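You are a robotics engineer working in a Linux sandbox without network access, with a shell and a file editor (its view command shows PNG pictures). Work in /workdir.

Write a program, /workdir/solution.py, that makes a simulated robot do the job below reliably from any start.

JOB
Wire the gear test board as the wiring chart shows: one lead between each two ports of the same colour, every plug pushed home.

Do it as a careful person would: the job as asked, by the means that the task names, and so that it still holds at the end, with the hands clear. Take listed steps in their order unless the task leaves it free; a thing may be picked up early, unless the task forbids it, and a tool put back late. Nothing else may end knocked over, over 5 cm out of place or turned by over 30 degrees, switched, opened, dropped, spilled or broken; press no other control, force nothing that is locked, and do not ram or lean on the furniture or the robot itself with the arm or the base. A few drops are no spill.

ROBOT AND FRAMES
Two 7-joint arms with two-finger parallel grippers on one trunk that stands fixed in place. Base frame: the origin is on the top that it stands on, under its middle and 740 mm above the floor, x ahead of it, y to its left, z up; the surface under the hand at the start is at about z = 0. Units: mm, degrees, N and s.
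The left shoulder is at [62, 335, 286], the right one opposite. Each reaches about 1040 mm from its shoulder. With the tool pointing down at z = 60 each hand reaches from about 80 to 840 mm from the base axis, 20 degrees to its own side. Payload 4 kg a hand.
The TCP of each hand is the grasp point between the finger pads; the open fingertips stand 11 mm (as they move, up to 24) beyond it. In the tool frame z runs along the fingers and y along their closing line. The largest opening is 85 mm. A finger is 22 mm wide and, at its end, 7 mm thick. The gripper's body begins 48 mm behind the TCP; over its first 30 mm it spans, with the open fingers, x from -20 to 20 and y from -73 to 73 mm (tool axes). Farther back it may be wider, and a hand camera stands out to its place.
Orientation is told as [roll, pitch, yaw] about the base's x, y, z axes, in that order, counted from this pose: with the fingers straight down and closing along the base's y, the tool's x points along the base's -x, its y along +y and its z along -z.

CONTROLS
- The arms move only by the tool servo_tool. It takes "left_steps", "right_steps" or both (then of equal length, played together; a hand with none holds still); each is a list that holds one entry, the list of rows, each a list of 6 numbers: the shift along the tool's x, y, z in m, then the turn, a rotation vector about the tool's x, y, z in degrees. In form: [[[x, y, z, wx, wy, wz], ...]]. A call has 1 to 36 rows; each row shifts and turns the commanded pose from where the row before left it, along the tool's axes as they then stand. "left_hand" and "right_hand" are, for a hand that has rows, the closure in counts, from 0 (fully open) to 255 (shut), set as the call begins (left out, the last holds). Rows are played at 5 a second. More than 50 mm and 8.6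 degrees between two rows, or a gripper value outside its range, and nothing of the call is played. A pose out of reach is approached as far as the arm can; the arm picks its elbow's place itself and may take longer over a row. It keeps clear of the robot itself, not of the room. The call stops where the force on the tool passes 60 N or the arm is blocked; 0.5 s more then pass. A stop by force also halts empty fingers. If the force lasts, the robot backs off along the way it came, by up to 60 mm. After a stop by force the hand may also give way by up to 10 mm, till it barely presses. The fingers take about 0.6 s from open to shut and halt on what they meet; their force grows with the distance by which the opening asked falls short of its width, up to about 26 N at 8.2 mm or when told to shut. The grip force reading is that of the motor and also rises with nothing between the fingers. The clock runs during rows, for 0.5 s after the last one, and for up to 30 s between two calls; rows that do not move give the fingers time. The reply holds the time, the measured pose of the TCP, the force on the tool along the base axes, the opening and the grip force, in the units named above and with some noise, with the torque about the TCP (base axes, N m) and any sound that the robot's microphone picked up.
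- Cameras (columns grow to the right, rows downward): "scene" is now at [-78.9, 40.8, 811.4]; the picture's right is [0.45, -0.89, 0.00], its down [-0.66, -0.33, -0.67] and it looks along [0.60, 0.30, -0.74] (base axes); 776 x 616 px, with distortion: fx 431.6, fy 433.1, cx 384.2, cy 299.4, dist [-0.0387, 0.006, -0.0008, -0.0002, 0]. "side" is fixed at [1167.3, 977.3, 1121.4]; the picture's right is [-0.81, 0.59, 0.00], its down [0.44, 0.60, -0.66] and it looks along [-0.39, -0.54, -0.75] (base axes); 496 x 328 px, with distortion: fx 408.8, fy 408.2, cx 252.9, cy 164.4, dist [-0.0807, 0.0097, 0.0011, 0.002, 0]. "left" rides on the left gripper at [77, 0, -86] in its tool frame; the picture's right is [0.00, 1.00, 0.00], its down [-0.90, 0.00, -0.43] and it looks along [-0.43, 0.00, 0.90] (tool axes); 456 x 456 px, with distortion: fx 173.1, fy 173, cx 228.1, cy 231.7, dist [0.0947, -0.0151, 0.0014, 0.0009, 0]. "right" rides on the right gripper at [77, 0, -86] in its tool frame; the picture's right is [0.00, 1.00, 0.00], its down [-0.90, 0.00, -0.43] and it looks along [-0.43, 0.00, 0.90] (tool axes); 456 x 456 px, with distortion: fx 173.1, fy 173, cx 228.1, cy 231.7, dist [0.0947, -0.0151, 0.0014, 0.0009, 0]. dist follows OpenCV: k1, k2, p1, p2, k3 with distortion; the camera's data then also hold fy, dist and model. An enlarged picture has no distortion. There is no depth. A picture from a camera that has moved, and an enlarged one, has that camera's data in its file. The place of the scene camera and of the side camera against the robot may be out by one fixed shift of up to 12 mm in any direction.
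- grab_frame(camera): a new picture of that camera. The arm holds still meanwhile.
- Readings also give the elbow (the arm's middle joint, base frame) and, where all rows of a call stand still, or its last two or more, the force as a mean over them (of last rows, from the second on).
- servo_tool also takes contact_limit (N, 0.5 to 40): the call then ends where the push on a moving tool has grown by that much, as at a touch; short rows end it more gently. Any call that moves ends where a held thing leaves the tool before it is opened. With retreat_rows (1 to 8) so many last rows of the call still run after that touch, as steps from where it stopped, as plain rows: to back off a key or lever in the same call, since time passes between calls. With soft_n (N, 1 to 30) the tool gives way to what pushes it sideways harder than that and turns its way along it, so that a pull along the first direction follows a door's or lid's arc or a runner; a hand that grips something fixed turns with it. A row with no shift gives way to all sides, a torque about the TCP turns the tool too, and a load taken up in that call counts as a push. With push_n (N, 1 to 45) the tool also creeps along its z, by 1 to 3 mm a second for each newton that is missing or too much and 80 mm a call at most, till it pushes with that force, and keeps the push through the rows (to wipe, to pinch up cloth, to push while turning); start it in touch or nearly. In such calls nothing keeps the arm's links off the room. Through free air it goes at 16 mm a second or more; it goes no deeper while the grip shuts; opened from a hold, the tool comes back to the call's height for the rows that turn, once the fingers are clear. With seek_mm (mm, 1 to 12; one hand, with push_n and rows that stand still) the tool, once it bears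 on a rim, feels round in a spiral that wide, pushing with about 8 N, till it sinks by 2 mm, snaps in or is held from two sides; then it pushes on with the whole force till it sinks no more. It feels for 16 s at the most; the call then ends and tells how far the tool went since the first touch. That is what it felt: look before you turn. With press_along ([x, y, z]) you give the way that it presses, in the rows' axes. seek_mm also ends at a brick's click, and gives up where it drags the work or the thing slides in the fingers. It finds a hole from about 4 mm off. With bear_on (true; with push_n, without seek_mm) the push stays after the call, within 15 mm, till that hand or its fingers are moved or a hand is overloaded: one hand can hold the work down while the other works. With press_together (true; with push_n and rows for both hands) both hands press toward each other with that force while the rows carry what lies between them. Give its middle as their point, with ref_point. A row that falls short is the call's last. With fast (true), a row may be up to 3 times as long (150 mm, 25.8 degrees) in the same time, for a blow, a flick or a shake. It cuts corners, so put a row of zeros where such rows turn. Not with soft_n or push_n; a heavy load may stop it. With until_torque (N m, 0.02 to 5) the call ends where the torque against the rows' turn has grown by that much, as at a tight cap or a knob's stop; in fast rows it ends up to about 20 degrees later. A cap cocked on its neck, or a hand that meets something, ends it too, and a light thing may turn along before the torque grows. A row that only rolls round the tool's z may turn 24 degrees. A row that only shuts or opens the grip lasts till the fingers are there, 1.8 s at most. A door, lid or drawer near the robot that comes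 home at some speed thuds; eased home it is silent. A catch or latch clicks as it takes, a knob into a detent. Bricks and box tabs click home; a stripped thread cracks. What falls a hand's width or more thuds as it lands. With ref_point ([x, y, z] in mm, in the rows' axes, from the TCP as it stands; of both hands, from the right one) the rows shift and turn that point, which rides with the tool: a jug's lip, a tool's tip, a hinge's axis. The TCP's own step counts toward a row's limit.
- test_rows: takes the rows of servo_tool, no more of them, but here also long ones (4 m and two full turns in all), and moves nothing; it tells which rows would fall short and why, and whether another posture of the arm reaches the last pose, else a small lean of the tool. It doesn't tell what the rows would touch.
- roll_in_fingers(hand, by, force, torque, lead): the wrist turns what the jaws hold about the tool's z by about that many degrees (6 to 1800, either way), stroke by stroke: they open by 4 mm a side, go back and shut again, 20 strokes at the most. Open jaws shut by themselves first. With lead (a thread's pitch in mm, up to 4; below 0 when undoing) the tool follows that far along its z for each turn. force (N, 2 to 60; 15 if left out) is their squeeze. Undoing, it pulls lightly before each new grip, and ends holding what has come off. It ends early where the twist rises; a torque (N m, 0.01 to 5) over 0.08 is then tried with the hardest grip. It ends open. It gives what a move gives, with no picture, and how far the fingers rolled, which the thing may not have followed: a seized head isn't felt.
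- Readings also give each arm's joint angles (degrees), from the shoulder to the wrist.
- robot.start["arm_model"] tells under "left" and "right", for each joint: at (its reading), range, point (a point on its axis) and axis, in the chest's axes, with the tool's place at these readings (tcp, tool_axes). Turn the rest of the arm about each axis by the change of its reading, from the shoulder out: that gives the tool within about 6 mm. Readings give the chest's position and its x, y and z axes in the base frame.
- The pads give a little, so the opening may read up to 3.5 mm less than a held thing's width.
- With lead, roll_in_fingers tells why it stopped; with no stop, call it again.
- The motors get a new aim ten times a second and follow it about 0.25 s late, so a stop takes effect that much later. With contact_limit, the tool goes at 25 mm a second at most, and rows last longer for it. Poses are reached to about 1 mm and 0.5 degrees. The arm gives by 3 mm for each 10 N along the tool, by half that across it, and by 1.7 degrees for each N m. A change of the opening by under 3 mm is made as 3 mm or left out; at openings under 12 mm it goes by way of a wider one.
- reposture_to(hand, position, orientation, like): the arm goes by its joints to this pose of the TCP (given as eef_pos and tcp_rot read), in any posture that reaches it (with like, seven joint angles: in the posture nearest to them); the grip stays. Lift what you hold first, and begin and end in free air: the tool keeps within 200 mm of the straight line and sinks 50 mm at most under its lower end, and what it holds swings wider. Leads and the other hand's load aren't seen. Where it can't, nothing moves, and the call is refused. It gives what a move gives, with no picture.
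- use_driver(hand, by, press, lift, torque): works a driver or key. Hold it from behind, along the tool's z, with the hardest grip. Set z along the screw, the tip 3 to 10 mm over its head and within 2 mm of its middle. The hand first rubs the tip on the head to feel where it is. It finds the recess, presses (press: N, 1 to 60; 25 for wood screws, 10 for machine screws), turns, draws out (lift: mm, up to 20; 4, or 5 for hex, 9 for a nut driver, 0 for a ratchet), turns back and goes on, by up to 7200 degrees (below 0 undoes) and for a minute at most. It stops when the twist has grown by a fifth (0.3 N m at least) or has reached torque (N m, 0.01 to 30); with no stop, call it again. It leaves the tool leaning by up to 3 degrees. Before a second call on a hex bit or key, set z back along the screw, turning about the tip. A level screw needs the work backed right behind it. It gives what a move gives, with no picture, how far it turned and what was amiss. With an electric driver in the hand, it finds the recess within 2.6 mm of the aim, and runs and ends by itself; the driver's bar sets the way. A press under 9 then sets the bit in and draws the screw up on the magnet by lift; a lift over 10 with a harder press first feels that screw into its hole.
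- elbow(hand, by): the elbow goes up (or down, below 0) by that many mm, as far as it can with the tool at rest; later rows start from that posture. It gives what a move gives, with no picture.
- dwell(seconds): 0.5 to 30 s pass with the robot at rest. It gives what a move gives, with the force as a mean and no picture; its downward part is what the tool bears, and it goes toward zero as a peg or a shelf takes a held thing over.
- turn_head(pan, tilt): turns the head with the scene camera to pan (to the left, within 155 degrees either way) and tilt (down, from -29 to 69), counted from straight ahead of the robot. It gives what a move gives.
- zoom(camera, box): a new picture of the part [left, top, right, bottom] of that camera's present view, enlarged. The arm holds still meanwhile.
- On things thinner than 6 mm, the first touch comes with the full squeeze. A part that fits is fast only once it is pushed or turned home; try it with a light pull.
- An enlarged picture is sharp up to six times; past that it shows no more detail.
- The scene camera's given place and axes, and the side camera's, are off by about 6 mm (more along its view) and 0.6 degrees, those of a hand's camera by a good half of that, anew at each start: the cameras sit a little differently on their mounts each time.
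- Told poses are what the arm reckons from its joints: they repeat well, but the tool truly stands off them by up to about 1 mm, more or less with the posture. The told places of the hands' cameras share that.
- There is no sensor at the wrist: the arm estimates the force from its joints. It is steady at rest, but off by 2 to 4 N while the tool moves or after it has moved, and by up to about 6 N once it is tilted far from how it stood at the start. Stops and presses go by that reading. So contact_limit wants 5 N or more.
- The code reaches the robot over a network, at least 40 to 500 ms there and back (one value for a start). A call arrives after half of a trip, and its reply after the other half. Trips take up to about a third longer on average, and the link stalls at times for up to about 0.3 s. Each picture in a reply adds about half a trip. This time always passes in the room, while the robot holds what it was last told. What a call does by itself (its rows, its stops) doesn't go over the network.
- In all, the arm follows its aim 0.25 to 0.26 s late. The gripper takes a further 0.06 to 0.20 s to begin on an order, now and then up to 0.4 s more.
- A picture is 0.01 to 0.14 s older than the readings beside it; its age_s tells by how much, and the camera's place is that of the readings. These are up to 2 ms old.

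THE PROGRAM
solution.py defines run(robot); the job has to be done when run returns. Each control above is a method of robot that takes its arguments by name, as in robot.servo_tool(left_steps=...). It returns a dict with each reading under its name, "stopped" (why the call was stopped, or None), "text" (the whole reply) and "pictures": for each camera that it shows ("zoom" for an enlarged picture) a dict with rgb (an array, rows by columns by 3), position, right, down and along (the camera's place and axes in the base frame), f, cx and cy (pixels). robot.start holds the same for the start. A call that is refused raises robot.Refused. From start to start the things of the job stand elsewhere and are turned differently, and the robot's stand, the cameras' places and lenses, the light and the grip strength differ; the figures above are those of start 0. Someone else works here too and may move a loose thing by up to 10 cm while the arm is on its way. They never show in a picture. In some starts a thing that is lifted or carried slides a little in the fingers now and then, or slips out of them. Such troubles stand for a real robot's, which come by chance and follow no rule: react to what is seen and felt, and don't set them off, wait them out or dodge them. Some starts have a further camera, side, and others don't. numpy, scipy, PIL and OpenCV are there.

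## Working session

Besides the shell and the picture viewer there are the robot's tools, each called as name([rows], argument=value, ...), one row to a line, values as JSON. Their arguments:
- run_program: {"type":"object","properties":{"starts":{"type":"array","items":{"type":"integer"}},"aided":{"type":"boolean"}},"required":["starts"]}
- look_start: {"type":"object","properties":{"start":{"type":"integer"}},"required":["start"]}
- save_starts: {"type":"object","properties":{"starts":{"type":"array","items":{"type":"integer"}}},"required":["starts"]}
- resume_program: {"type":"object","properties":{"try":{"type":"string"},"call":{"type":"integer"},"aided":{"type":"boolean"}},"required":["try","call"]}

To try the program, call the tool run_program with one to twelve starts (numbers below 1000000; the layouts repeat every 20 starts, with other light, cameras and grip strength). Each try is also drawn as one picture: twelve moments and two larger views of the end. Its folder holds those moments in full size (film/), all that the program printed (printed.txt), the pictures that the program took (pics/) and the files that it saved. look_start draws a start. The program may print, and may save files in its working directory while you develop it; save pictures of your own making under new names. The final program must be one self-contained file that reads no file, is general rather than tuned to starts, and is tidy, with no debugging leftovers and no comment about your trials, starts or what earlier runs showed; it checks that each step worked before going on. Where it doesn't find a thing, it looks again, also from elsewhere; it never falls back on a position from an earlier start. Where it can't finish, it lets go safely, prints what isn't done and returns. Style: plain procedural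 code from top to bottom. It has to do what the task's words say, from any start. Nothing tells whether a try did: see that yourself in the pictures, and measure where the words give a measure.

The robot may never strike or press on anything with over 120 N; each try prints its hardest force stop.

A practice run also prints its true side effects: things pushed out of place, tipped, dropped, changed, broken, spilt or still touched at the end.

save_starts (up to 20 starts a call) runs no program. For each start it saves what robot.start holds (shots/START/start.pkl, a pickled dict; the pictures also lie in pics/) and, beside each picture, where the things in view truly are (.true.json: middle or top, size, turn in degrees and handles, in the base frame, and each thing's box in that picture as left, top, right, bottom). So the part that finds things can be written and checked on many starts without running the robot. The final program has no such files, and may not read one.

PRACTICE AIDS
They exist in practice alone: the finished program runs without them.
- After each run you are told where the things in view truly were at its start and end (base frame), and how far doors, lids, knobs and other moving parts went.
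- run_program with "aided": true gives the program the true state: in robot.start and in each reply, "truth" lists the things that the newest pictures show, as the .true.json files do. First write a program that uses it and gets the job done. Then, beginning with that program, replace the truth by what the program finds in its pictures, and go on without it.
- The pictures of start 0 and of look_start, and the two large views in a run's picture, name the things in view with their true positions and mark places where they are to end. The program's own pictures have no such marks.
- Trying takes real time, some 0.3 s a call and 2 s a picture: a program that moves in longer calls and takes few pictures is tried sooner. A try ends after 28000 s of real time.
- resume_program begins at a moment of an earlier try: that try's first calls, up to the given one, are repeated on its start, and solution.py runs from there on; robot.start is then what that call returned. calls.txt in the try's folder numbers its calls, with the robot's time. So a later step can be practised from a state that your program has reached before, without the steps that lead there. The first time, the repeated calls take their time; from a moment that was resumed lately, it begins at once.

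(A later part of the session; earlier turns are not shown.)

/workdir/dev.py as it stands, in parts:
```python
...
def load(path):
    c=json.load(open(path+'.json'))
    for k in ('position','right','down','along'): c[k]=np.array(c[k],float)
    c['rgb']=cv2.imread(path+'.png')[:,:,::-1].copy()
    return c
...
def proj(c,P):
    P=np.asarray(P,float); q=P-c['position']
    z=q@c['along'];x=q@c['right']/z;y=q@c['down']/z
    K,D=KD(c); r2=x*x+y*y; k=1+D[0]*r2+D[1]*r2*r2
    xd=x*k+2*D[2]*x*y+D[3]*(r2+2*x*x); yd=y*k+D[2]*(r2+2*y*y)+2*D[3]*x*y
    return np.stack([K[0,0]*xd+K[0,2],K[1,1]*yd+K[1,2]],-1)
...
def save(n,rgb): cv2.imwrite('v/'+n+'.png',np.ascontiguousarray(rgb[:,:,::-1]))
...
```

```bash
cd /workdir; echo ------; cat dev.py; echo ------; cat base.py; echo ------; cat ringfit.py; echo -----; cat mont.py; ls runs | head -50; ls runs/007_start0 runs/007_start0/pics
```

```text
------
import numpy as np, cv2, json, pickle
from scipy.spatial.transform import Rotation as Rot
def load(path):
    c=json.load(open(path+'.json'))
    for k in ('position','right','down','along'): c[k]=np.array(c[k],float)
    c['rgb']=cv2.imread(path+'.png')[:,:,::-1].copy()
    return c
def KD(c):
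    return np.array([[c['f'],0,c['cx']],[0,c.get('fy',c['f']),c['cy']],[0,0,1.]]), np.array(c.get('dist',[0,0,0,0,0]),float)
def ray(c,uv):
    K,D=KD(c)
    n=cv2.undistortPoints(np.array(uv,float).reshape(-1,1,2),K,D).reshape(-1,2)
    d=n[:,:1]*c['right']+n[:,1:]*c['down']+c['along']
    d/=np.linalg.norm(d,axis=1,keepdims=True)
    return d[0] if np.ndim(uv)==1 else d
def proj(c,P):
    P=np.asarray(P,float); q=P-c['position']
    z=q@c['along'];x=q@c['right']/z;y=q@c['down']/z
    K,D=KD(c); r2=x*x+y*y; k=1+D[0]*r2+D[1]*r2*r2
    xd=x*k+2*D[2]*x*y+D[3]*(r2+2*x*x); yd=y*k+D[2]*(r2+2*y*y)+2*D[3]*x*y
    return np.stack([K[0,0]*xd+K[0,2],K[1,1]*yd+K[1,2]],-1)
def onz(c,uv,z):
    d=ray(c,uv); return c['position']+d*((z-c['position'][2])/d[...,2:3])
def tri(obs):
    A=np.zeros((3,3));b=np.zeros(3)
    for c,uv in obs:
        d=ray(c,uv);M=np.eye(3)-np.outer(d,d);A+=M;b+=M@c['position']
    P=np.linalg.solve(A,b)
    return P.round(1),[np.round(proj(c,P)-uv,1).tolist() for c,uv in obs]
def ortho(c,z,x0,x1,y0,y1,s):
    xs=np.arange(x0,x1,1/s);ys=np.arange(y0,y1,1/s)
    X,Y=np.meshgrid(xs,ys,indexing='ij')
    uv=proj(c,np.stack([X,Y,np.full_like(X,z)],-1)).astype(np.float32)
    return cv2.remap(c['rgb'],uv[...,0],uv[...,1],cv2.INTER_CUBIC)
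def save(n,rgb): cv2.imwrite('v/'+n+'.png',np.ascontiguousarray(rgb[:,:,::-1]))
def plane(c,o,u,v,nu,nv,s):
    a=(np.arange(int(nu*s))+.5)/s-nu/2;b=(np.arange(int(nv*s))+.5)/s-nv/2
    P=np.asarray(o,float)+a[None,:,None]*np.asarray(u,float)+b[:,None,None]*np.asarray(v,float)
    uv=proj(c,P).astype(np.float32)
    return cv2.remap(c['rgb'],uv[...,0],uv[...,1],cv2.INTER_CUBIC)
------
import numpy as np, pickle, cv2
from scipy.spatial.transform import Rotation as Rot
R0=np.diag([-1.,1.,-1.])
def rpy(r): return Rot.from_euler('xyz',r,degrees=True).as_matrix()@R0
def tool(yaw,lean=0,roll=0):
    # yaw 0: camera on +x side (tool x = +x); lean>0: fingers point toward -tool x (the board)
    return Rot.from_euler('ZYX',[yaw,lean,roll],degrees=True).as_matrix()@np.diag([1.,-1.,-1.])
def pose(r,h): return np.array(r[h+'_eef_pos'],float), rpy(r[h+'_tcp_rot'])
def rows(p0,R_0,p1,R1,step=30,ang=7):
    rv=Rot.from_matrix(R_0.T@R1).as_rotvec()
    n=int(max(1,np.ceil(np.linalg.norm(p1-p0)/step),np.ceil(np.degrees(np.linalg.norm(rv))/ang)))
    out=[];R=R_0
    for i in range(n):
        out.append([*(R.T@(p1-p0)/n/1000),*np.degrees(rv/n)])
        R=R@Rot.from_rotvec(rv/n).as_matrix()
    return [[float(v) for v in r] for r in out]
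S={}
def show(r,h,tag=''):
    extra=[l for l in r['text'].split('\n') if not l.startswith(('left_','right_','chest','head','time_s','left joints','right joints'))]
    print(tag,h,r['time_s'],r[h+'_eef_pos'],r[h+'_tcp_rot'],'F',r[h+'_wrist_force'],'T',r[h+'_ft_torque'],'op',r[h+'_opening'],r[h+'_grasp_force'],'q',r[h+'_joint angles'],'el',r[h+'_elbow'],r['stopped'],extra,file=open("log.txt","a"))
def go(h,p,R=None,step=30,grip=None,**kw):
    p0,R_0=pose(S['r'],h)
    if R is None: R=R_0
    if grip is not None: kw[h+'_hand']=grip
    S['r']=S['robot'].servo_tool(**{h+'_steps':[rows(p0,R_0,np.array(p,float),R,step)]},**kw)
    show(S['r'],h); return S['r']
def raw(h,rw,grip=None,**kw):
    if grip is not None: kw[h+'_hand']=grip
    S['r']=S['robot'].servo_tool(**{h+'_steps':[rw]},**kw)
    show(S['r'],h,'raw'); return S['r']
def grab(c): return S['robot'].grab_frame(camera=c)['pictures'][c]
def zoom(c,box): return S['robot'].zoom(camera=c,box=[int(b) for b in box])['pictures']['zoom']
def zat(h,P,half):
    p,R=pose(S['r'],h); q=R.T@(np.array(P,float)-p)-[77,0,-86]
    x,y,z=q[1],q@[-.903,0,-.43],q@[-.43,0,.903]
    u,v=228+173*x/z,232+173*y/z
    return zoom(h,[max(0,u-half),max(0,v-half),min(456,u+half),min(456,v+half)])
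------
from dev import *
from scipy.ndimage import map_coordinates
from scipy.optimize import least_squares
def ring(c,P,n=np.array([1.,0,0]),R=10.9):
    u=np.array([-n[1],n[0],0]);v=np.array([0,0,1.]);P=np.array(P,float)
    img=c['rgb'].astype(np.float32);H,W=img.shape[:2]
    ang=np.linspace(0,2*np.pi,72,endpoint=False);dirs=np.cos(ang)[:,None]*u+np.sin(ang)[:,None]*v
    for span in (4.5,2.5,1.5):
        rs=np.arange(R-span,R+span+.01,.1)
        uv=proj(c,P+dirs[:,None,:]*rs[None,:,None]).astype(np.float32)
        prof=cv2.remap(img,uv[...,0],uv[...,1],cv2.INTER_LINEAR)
        ok=(uv.min((1,2))>0)&(uv[...,0].max(1)<W-1)&(uv[...,1].max(1)<H-1)
        uvi=proj(c,P+dirs*7.3).astype(np.float32)
        col=np.median(cv2.remap(img,uvi[None,:,0],uvi[None,:,1],cv2.INTER_LINEAR)[0],0)
        face=np.median(prof[ok,-1],0) if ok.any() else col*0
        w=(col-face)/np.sum((col-face)**2);t=(prof-face)@w
        pts=[]
        for k in np.where(ok)[0]:
            j=np.where((t[k,:-1]>=.5)&(t[k,1:]<.5))[0]
            if len(j)==0 or np.linalg.norm(prof[k,-1]-face)>.3*np.linalg.norm(col-face) : continue
            j=j[-1];r=rs[j]+.1*(t[k,j]-.5)/(t[k,j]-t[k,j+1]);pts.append([r*np.cos(ang[k]),r*np.sin(ang[k])])
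        if len(pts)<30: return None
        pts=np.array(pts)
        f=least_squares(lambda x:np.hypot(*(pts-x[:2]).T)-x[2],[0,0,R],loss='soft_l1',f_scale=.1)
        P=P+f.x[0]*u+f.x[1]*v;R=f.x[2]
    return P,R,len(pts),np.median(abs(f.fun)),col
-----
import sys,cv2,numpy as np
# usage: mont.py out cols scale files...
out,cols,sc=sys.argv[1],int(sys.argv[2]),float(sys.argv[3])
ims=[cv2.imread(f) for f in sys.argv[4:]]
H=max(i.shape[0] for i in ims);W=max(i.shape[1] for i in ims)
o=[]
for f,i in zip(sys.argv[4:],ims):
    c=np.zeros((H,W,3),np.uint8);c[:i.shape[0],:i.shape[1]]=i
    c=cv2.resize(c,None,fx=sc,fy=sc,interpolation=cv2.INTER_CUBIC if sc>1 else cv2.INTER_AREA)
    cv2.putText(c,f.split('/')[-1][:-4],(4,16),0,0.5,(0,255,255),1);o.append(c)
while len(o)%cols:o.append(np.zeros_like(o[0]))
cv2.imwrite(out,np.vstack([np.hstack(o[i:i+cols]) for i in range(0,len(o),cols)]))
002_start0
003_start0
004_start0
005_start0
006_start1
006_start11
006_start15
006_start17
006_start3
006_start8
007_start0
007_start1
007_start10
007_start11
007_start2
007_start3
007_start4
007_start5
007_start6
007_start7
007_start8
007_start9
008_start12
008_start13
008_start14
008_start15
008_start16
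008_start17
008_start18
008_start19
runs/007_start0:
calls.txt
film
film.png
log.txt
pics
printed.txt
solution.py

runs/007_start0/pics:
000_left.json
000_left.png
000_right.json
000_right.png
000_scene.json
000_scene.png
000_side.json
000_side.png
007_left.json
007_left.png
008_zoom.json
008_zoom.png
009_zoom.json
009_zoom.png
010_zoom.json
010_zoom.png
011_zoom.json
011_zoom.png
012_zoom.json
012_zoom.png
013_zoom.json
013_zoom.png
```

```bash
cd /workdir; cat solution.py | tail -40; cat shots/0/pics/000_scene.true.json | head -80
```

```text
S={}
def show(r,h,tag=''):
    extra=[l for l in r['text'].split('\n') if not l.startswith(('left_','right_','chest','head','time_s','left joints','right joints'))]
    print(tag,h,r['time_s'],r[h+'_eef_pos'],r[h+'_tcp_rot'],'F',r[h+'_wrist_force'],'T',r[h+'_ft_torque'],'op',r[h+'_opening'],r[h+'_grasp_force'],'q',r[h+'_joint angles'],'el',r[h+'_elbow'],r['stopped'],extra,file=open("log.txt","a"))
def go(h,p,R=None,step=30,grip=None,**kw):
    p0,R_0=pose(S['r'],h)
    if R is None: R=R_0
    if grip is not None: kw[h+'_hand']=grip
    S['r']=S['robot'].servo_tool(**{h+'_steps':[rows(p0,R_0,np.array(p,float),R,step)]},**kw)
    show(S['r'],h); return S['r']
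def raw(h,rw,grip=None,**kw):
    if grip is not None: kw[h+'_hand']=grip
    S['r']=S['robot'].servo_tool(**{h+'_steps':[rw]},**kw)
    show(S['r'],h,'raw'); return S['r']
def grab(c): return S['robot'].grab_frame(camera=c)['pictures'][c]
def zoom(c,box): return S['robot'].zoom(camera=c,box=[int(b) for b in box])['pictures']['zoom']
def zat(h,P,half):
    p,R=pose(S['r'],h); q=R.T@(np.array(P,float)-p)-[77,0,-86]
    x,y,z=q[1],q@[-.903,0,-.43],q@[-.43,0,.903]
    u,v=228+173*x/z,232+173*y/z
    return zoom(h,[max(0,u-half),max(0,v-half),min(456,u+half),min(456,v+half)])
def both(pl,Rl,pr,Rr):
    a=rows(*pose(S['r'],'left'),np.array(pl,float),Rl,45,8);b=rows(*pose(S['r'],'right'),np.array(pr,float),Rr,45,8)
    n=max(len(a),len(b));a+=[[0.]*6]*(n-len(a));b+=[[0.]*6]*(n-len(b))
    S['r']=S['robot'].servo_tool(left_steps=[a],right_steps=[b]);show(S['r'],'left');show(S['r'],'right')
def run(robot):
    S['r']=robot.start; S['robot']=robot
    l=np.array(S['r']['left_eef_pos']);r=np.array(S['r']['right_eef_pos'])
    both([l[0],l[1],440],tool(180),[r[0],r[1],440],tool(180))
    for h,p in (('right',[470,-350,440]),('left',[520,335,440])):
        try:
            S['r']=robot.reposture_to(hand=h,position=p,orientation=[0,0,180],like=[0,25,0,60,0,95,0]); show(S['r'],h,'rep')
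        except robot.Refused as e: print(h,e)
    go('left',[640,270,270],tool(0))
    grab('left')
    for u in (0,152,304):
        zoom('left',[u,70,u+152,222])
    for u in (0,114,228):
        zoom('left',[u,40,u+228,268])
    print(S['r']['left_joint angles'],S['r']['right_joint angles'])
{"time_s": 0.0, "things": [{"name": "gear lead", "centre": [735.0, -34.0, 2.0], "corners": [[792.0, -20.0, 2.0], [664.0, -14.0, 5.0], [663.0, -52.0, 5.0], [788.0, -51.0, 2.0]], "top_z": 5.0, "box": [548, 292, 575, 330]}, {"name": "white plug", "centre": [643.0, -52.0, 6.0], "size": [11.0, 11.0, 46.0], "yaw": 89.0, "tilt": 90, "foot_top_z": [0.0, 11.0], "box": [559, 330, 566, 344]}, {"name": "white plug", "centre": [643.0, -13.0, 6.0], "size": [11.0, 11.0, 46.0], "yaw": 89.0, "tilt": 90, "foot_top_z": [0.0, 11.0], "box": [542, 324, 550, 338]}, {"name": "gear lead", "centre": [691.0, 133.0, 2.0], "corners": [[744.0, 147.0, 2.0], [731.0, 176.0, 2.0], [620.0, 112.0, 5.0], [640.0, 79.0, 5.0]], "top_z": 5.0, "box": [480, 280, 508, 319]}, {"name": "white plug", "centre": [622.0, 67.0, 6.0], "size": [11.0, 11.0, 46.0], "yaw": 122.0, "tilt": 90, "foot_top_z": [0.0, 11.0], "box": [506, 318, 514, 333]}, {"name": "white plug", "centre": [603.0, 101.0, 6.0], "size": [11.0, 11.0, 46.0], "yaw": 122.0, "tilt": 90, "foot_top_z": [0.0, 11.0], "box": [491, 319, 499, 335]}, {"name": "gear lead", "centre": [738.0, 180.0, 3.0], "corners": [[797.0, 189.0, 2.0], [666.0, 203.0, 5.0], [666.0, 166.0, 6.0], [790.0, 161.0, 4.0]], "top_z": 6.0, "box": [463, 265, 494, 299]}, {"name": "white plug", "centre": [645.0, 166.0, 6.0], "size": [11.0, 11.0, 46.0], "yaw": 89.0, "tilt": 89, "foot_top_z": [-1.0, 13.0], "box": [470, 299, 478, 312]}, {"name": "white plug", "centre": [646.0, 204.0, 5.0], "size": [11.0, 11.0,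 46.0], "yaw": 86.0, "tilt": 90, "foot_top_z": [-1.0, 12.0], "box": [455, 294, 464, 306]}, {"name": "gear lead", "centre": [691.0, 272.0, 2.0], "corners": [[748.0, 285.0, 2.0], [620.0, 294.0, 5.0], [619.0, 256.0, 5.0], [744.0, 254.0, 2.0]], "top_z": 5.0, "box": [423, 265, 455, 300]}, {"name": "white plug", "centre": [598.0, 257.0, 6.0], "size": [11.0, 11.0, 46.0], "yaw": 88.0, "tilt": 90, "foot_top_z": [0.0, 11.0], "box": [431, 299, 438, 306]}, {"name": "white plug", "centre": [599.0, 295.0, 6.0], "size": [11.0, 11.0, 46.0], "yaw": 88.0, "tilt": 90, "foot_top_z": [0.0, 11.0], "box": [415, 294, 424, 304]}, {"name": "gear lead", "centre": [745.0, 365.0, 2.0], "corners": [[802.0, 359.0, 2.0], [799.0, 388.0, 2.0], [671.0, 373.0, 5.0], [677.0, 336.0, 5.0]], "top_z": 5.0, "box": [403, 243, 429, 275]}, {"name": "white plug", "centre": [656.0, 333.0, 6.0], "size": [11.0, 11.0, 46.0], "yaw": 98.0, "tilt": 90, "foot_top_z": [0.0, 11.0], "box": [411, 275, 418, 288]}, {"name": "white plug", "centre": [651.0, 370.0, 6.0], "size": [11.0, 11.0, 46.0], "yaw": 98.0, "tilt": 90, "foot_top_z": [0.0, 11.0], "box": [397, 271, 404, 285]}, {"name": "gear lead", "centre": [773.0, 441.0, 2.0], "corners": [[831.0, 448.0, 2.0], [705.0, 469.0, 5.0], [699.0, 431.0, 5.0], [824.0, 417.0, 2.0]], "top_z": 5.0, "box": [377, 231, 412, 259]}]}
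```

```bash
cd /workdir; python mont.py v/m.png 3 1 runs/007_start0/pics/0{08,09,10,11,12,13}_zoom.png; cp start0/pics/000_scene.png v/s0.png
```

```text
(no output)
```

View /workdir/v/m.png

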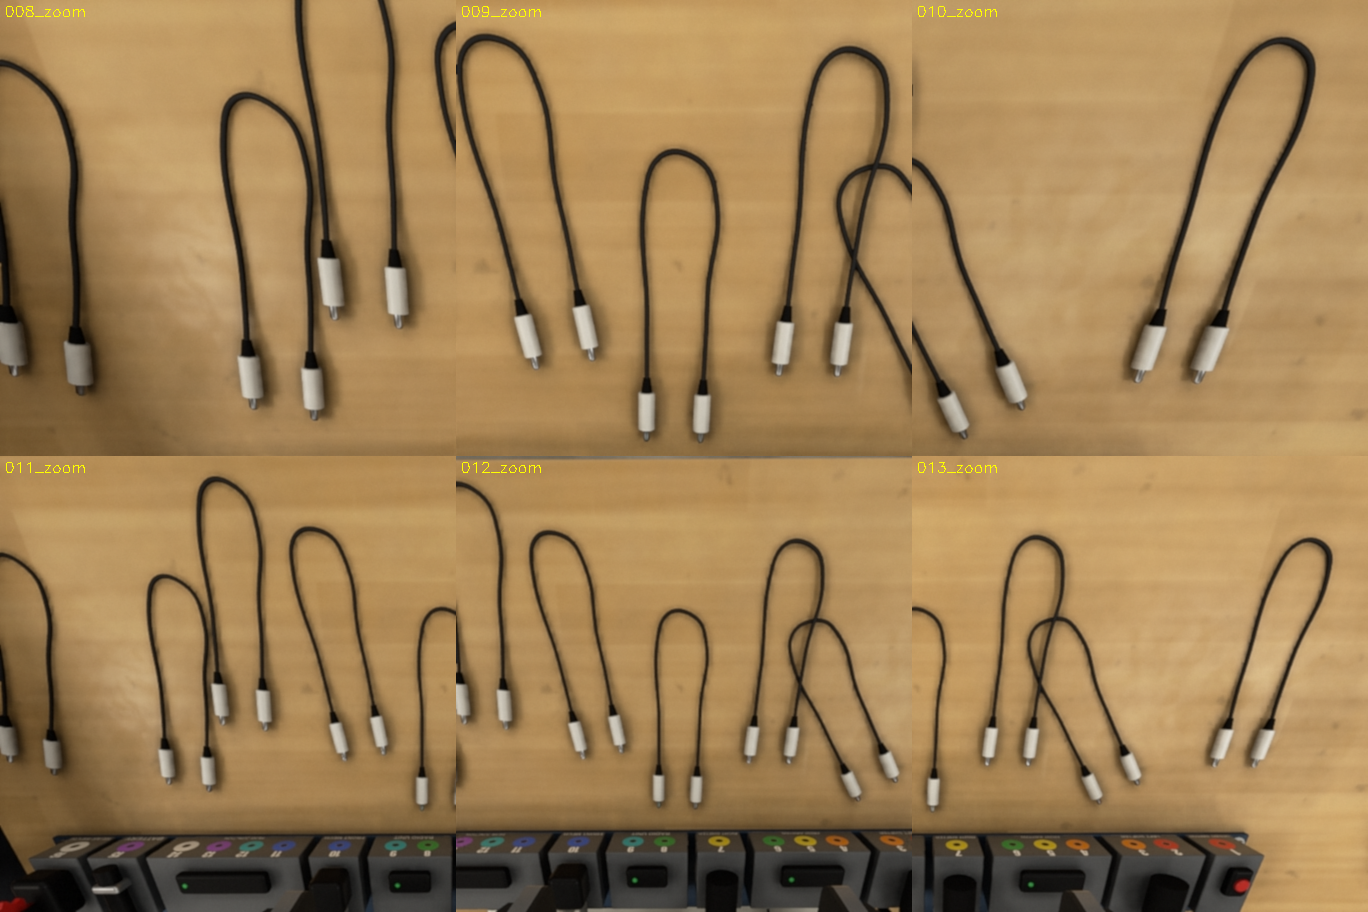

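View /workdir/start0/pics/000_side.png

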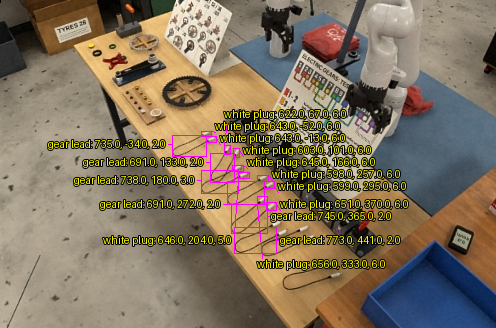

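```bash
cd /workdir; cat > surv.py <<'E'
from dev import *
import glob
def folder(s): return 'runs/%s_start%d'%('007' if s<12 else '008',s)
def pics(s):
    fs=sorted(glob.glob(folder(s)+'/pics/*.json'))
    fs=[f[:-5] for f in fs if not f.split('/')[-1].startswith('000') and 'true' not in f]
    return [load(f) for f in fs]
def mosaic(cs,z,x0,x1,y0,y1,s):
    xs=np.arange(x0,x1,1/s);ys=np.arange(y0,y1,1/s)
    X,Y=np.meshgrid(xs,ys,indexing='ij');P=np.stack([X,Y,np.full_like(X,z)],-1)
    out=np.zeros(X.shape+(3,),np.uint8)
    for c in sorted(cs,key=lambda c:c['f']):
        uv=proj(c,P).astype(np.float32);ok=(uv.min(-1)>1)&(uv.max(-1)<454)
        out[ok]=cv2.remap(c['rgb'],uv[...,0],uv[...,1],cv2.INTER_CUBIC)[ok]
    return out
if __name__=='__main__':
    for s in range(20):
        m=mosaic(pics(s),3,440,960,-250,850,0.62)
        for x in range(500,960,100): cv2.putText(m,str(x),(2,int((x-440)*.62)),0,.35,(255,255,255),1)
        for y in range(-200,850,100): cv2.putText(m,str(y),(int((y+250)*.62)-8,318),0,.35,(255,255,255),1)
        save('o%02d'%s,m)
E
python surv.py; python mont.py v/m.png 2 1 v/o0[0-7].png; python mont.py v/m2.png 2 1 v/o0[89].png v/o1[0-3].png; python mont.py v/m3.png 2 1 v/o1[4-9].png
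```

```text
(no output)
```

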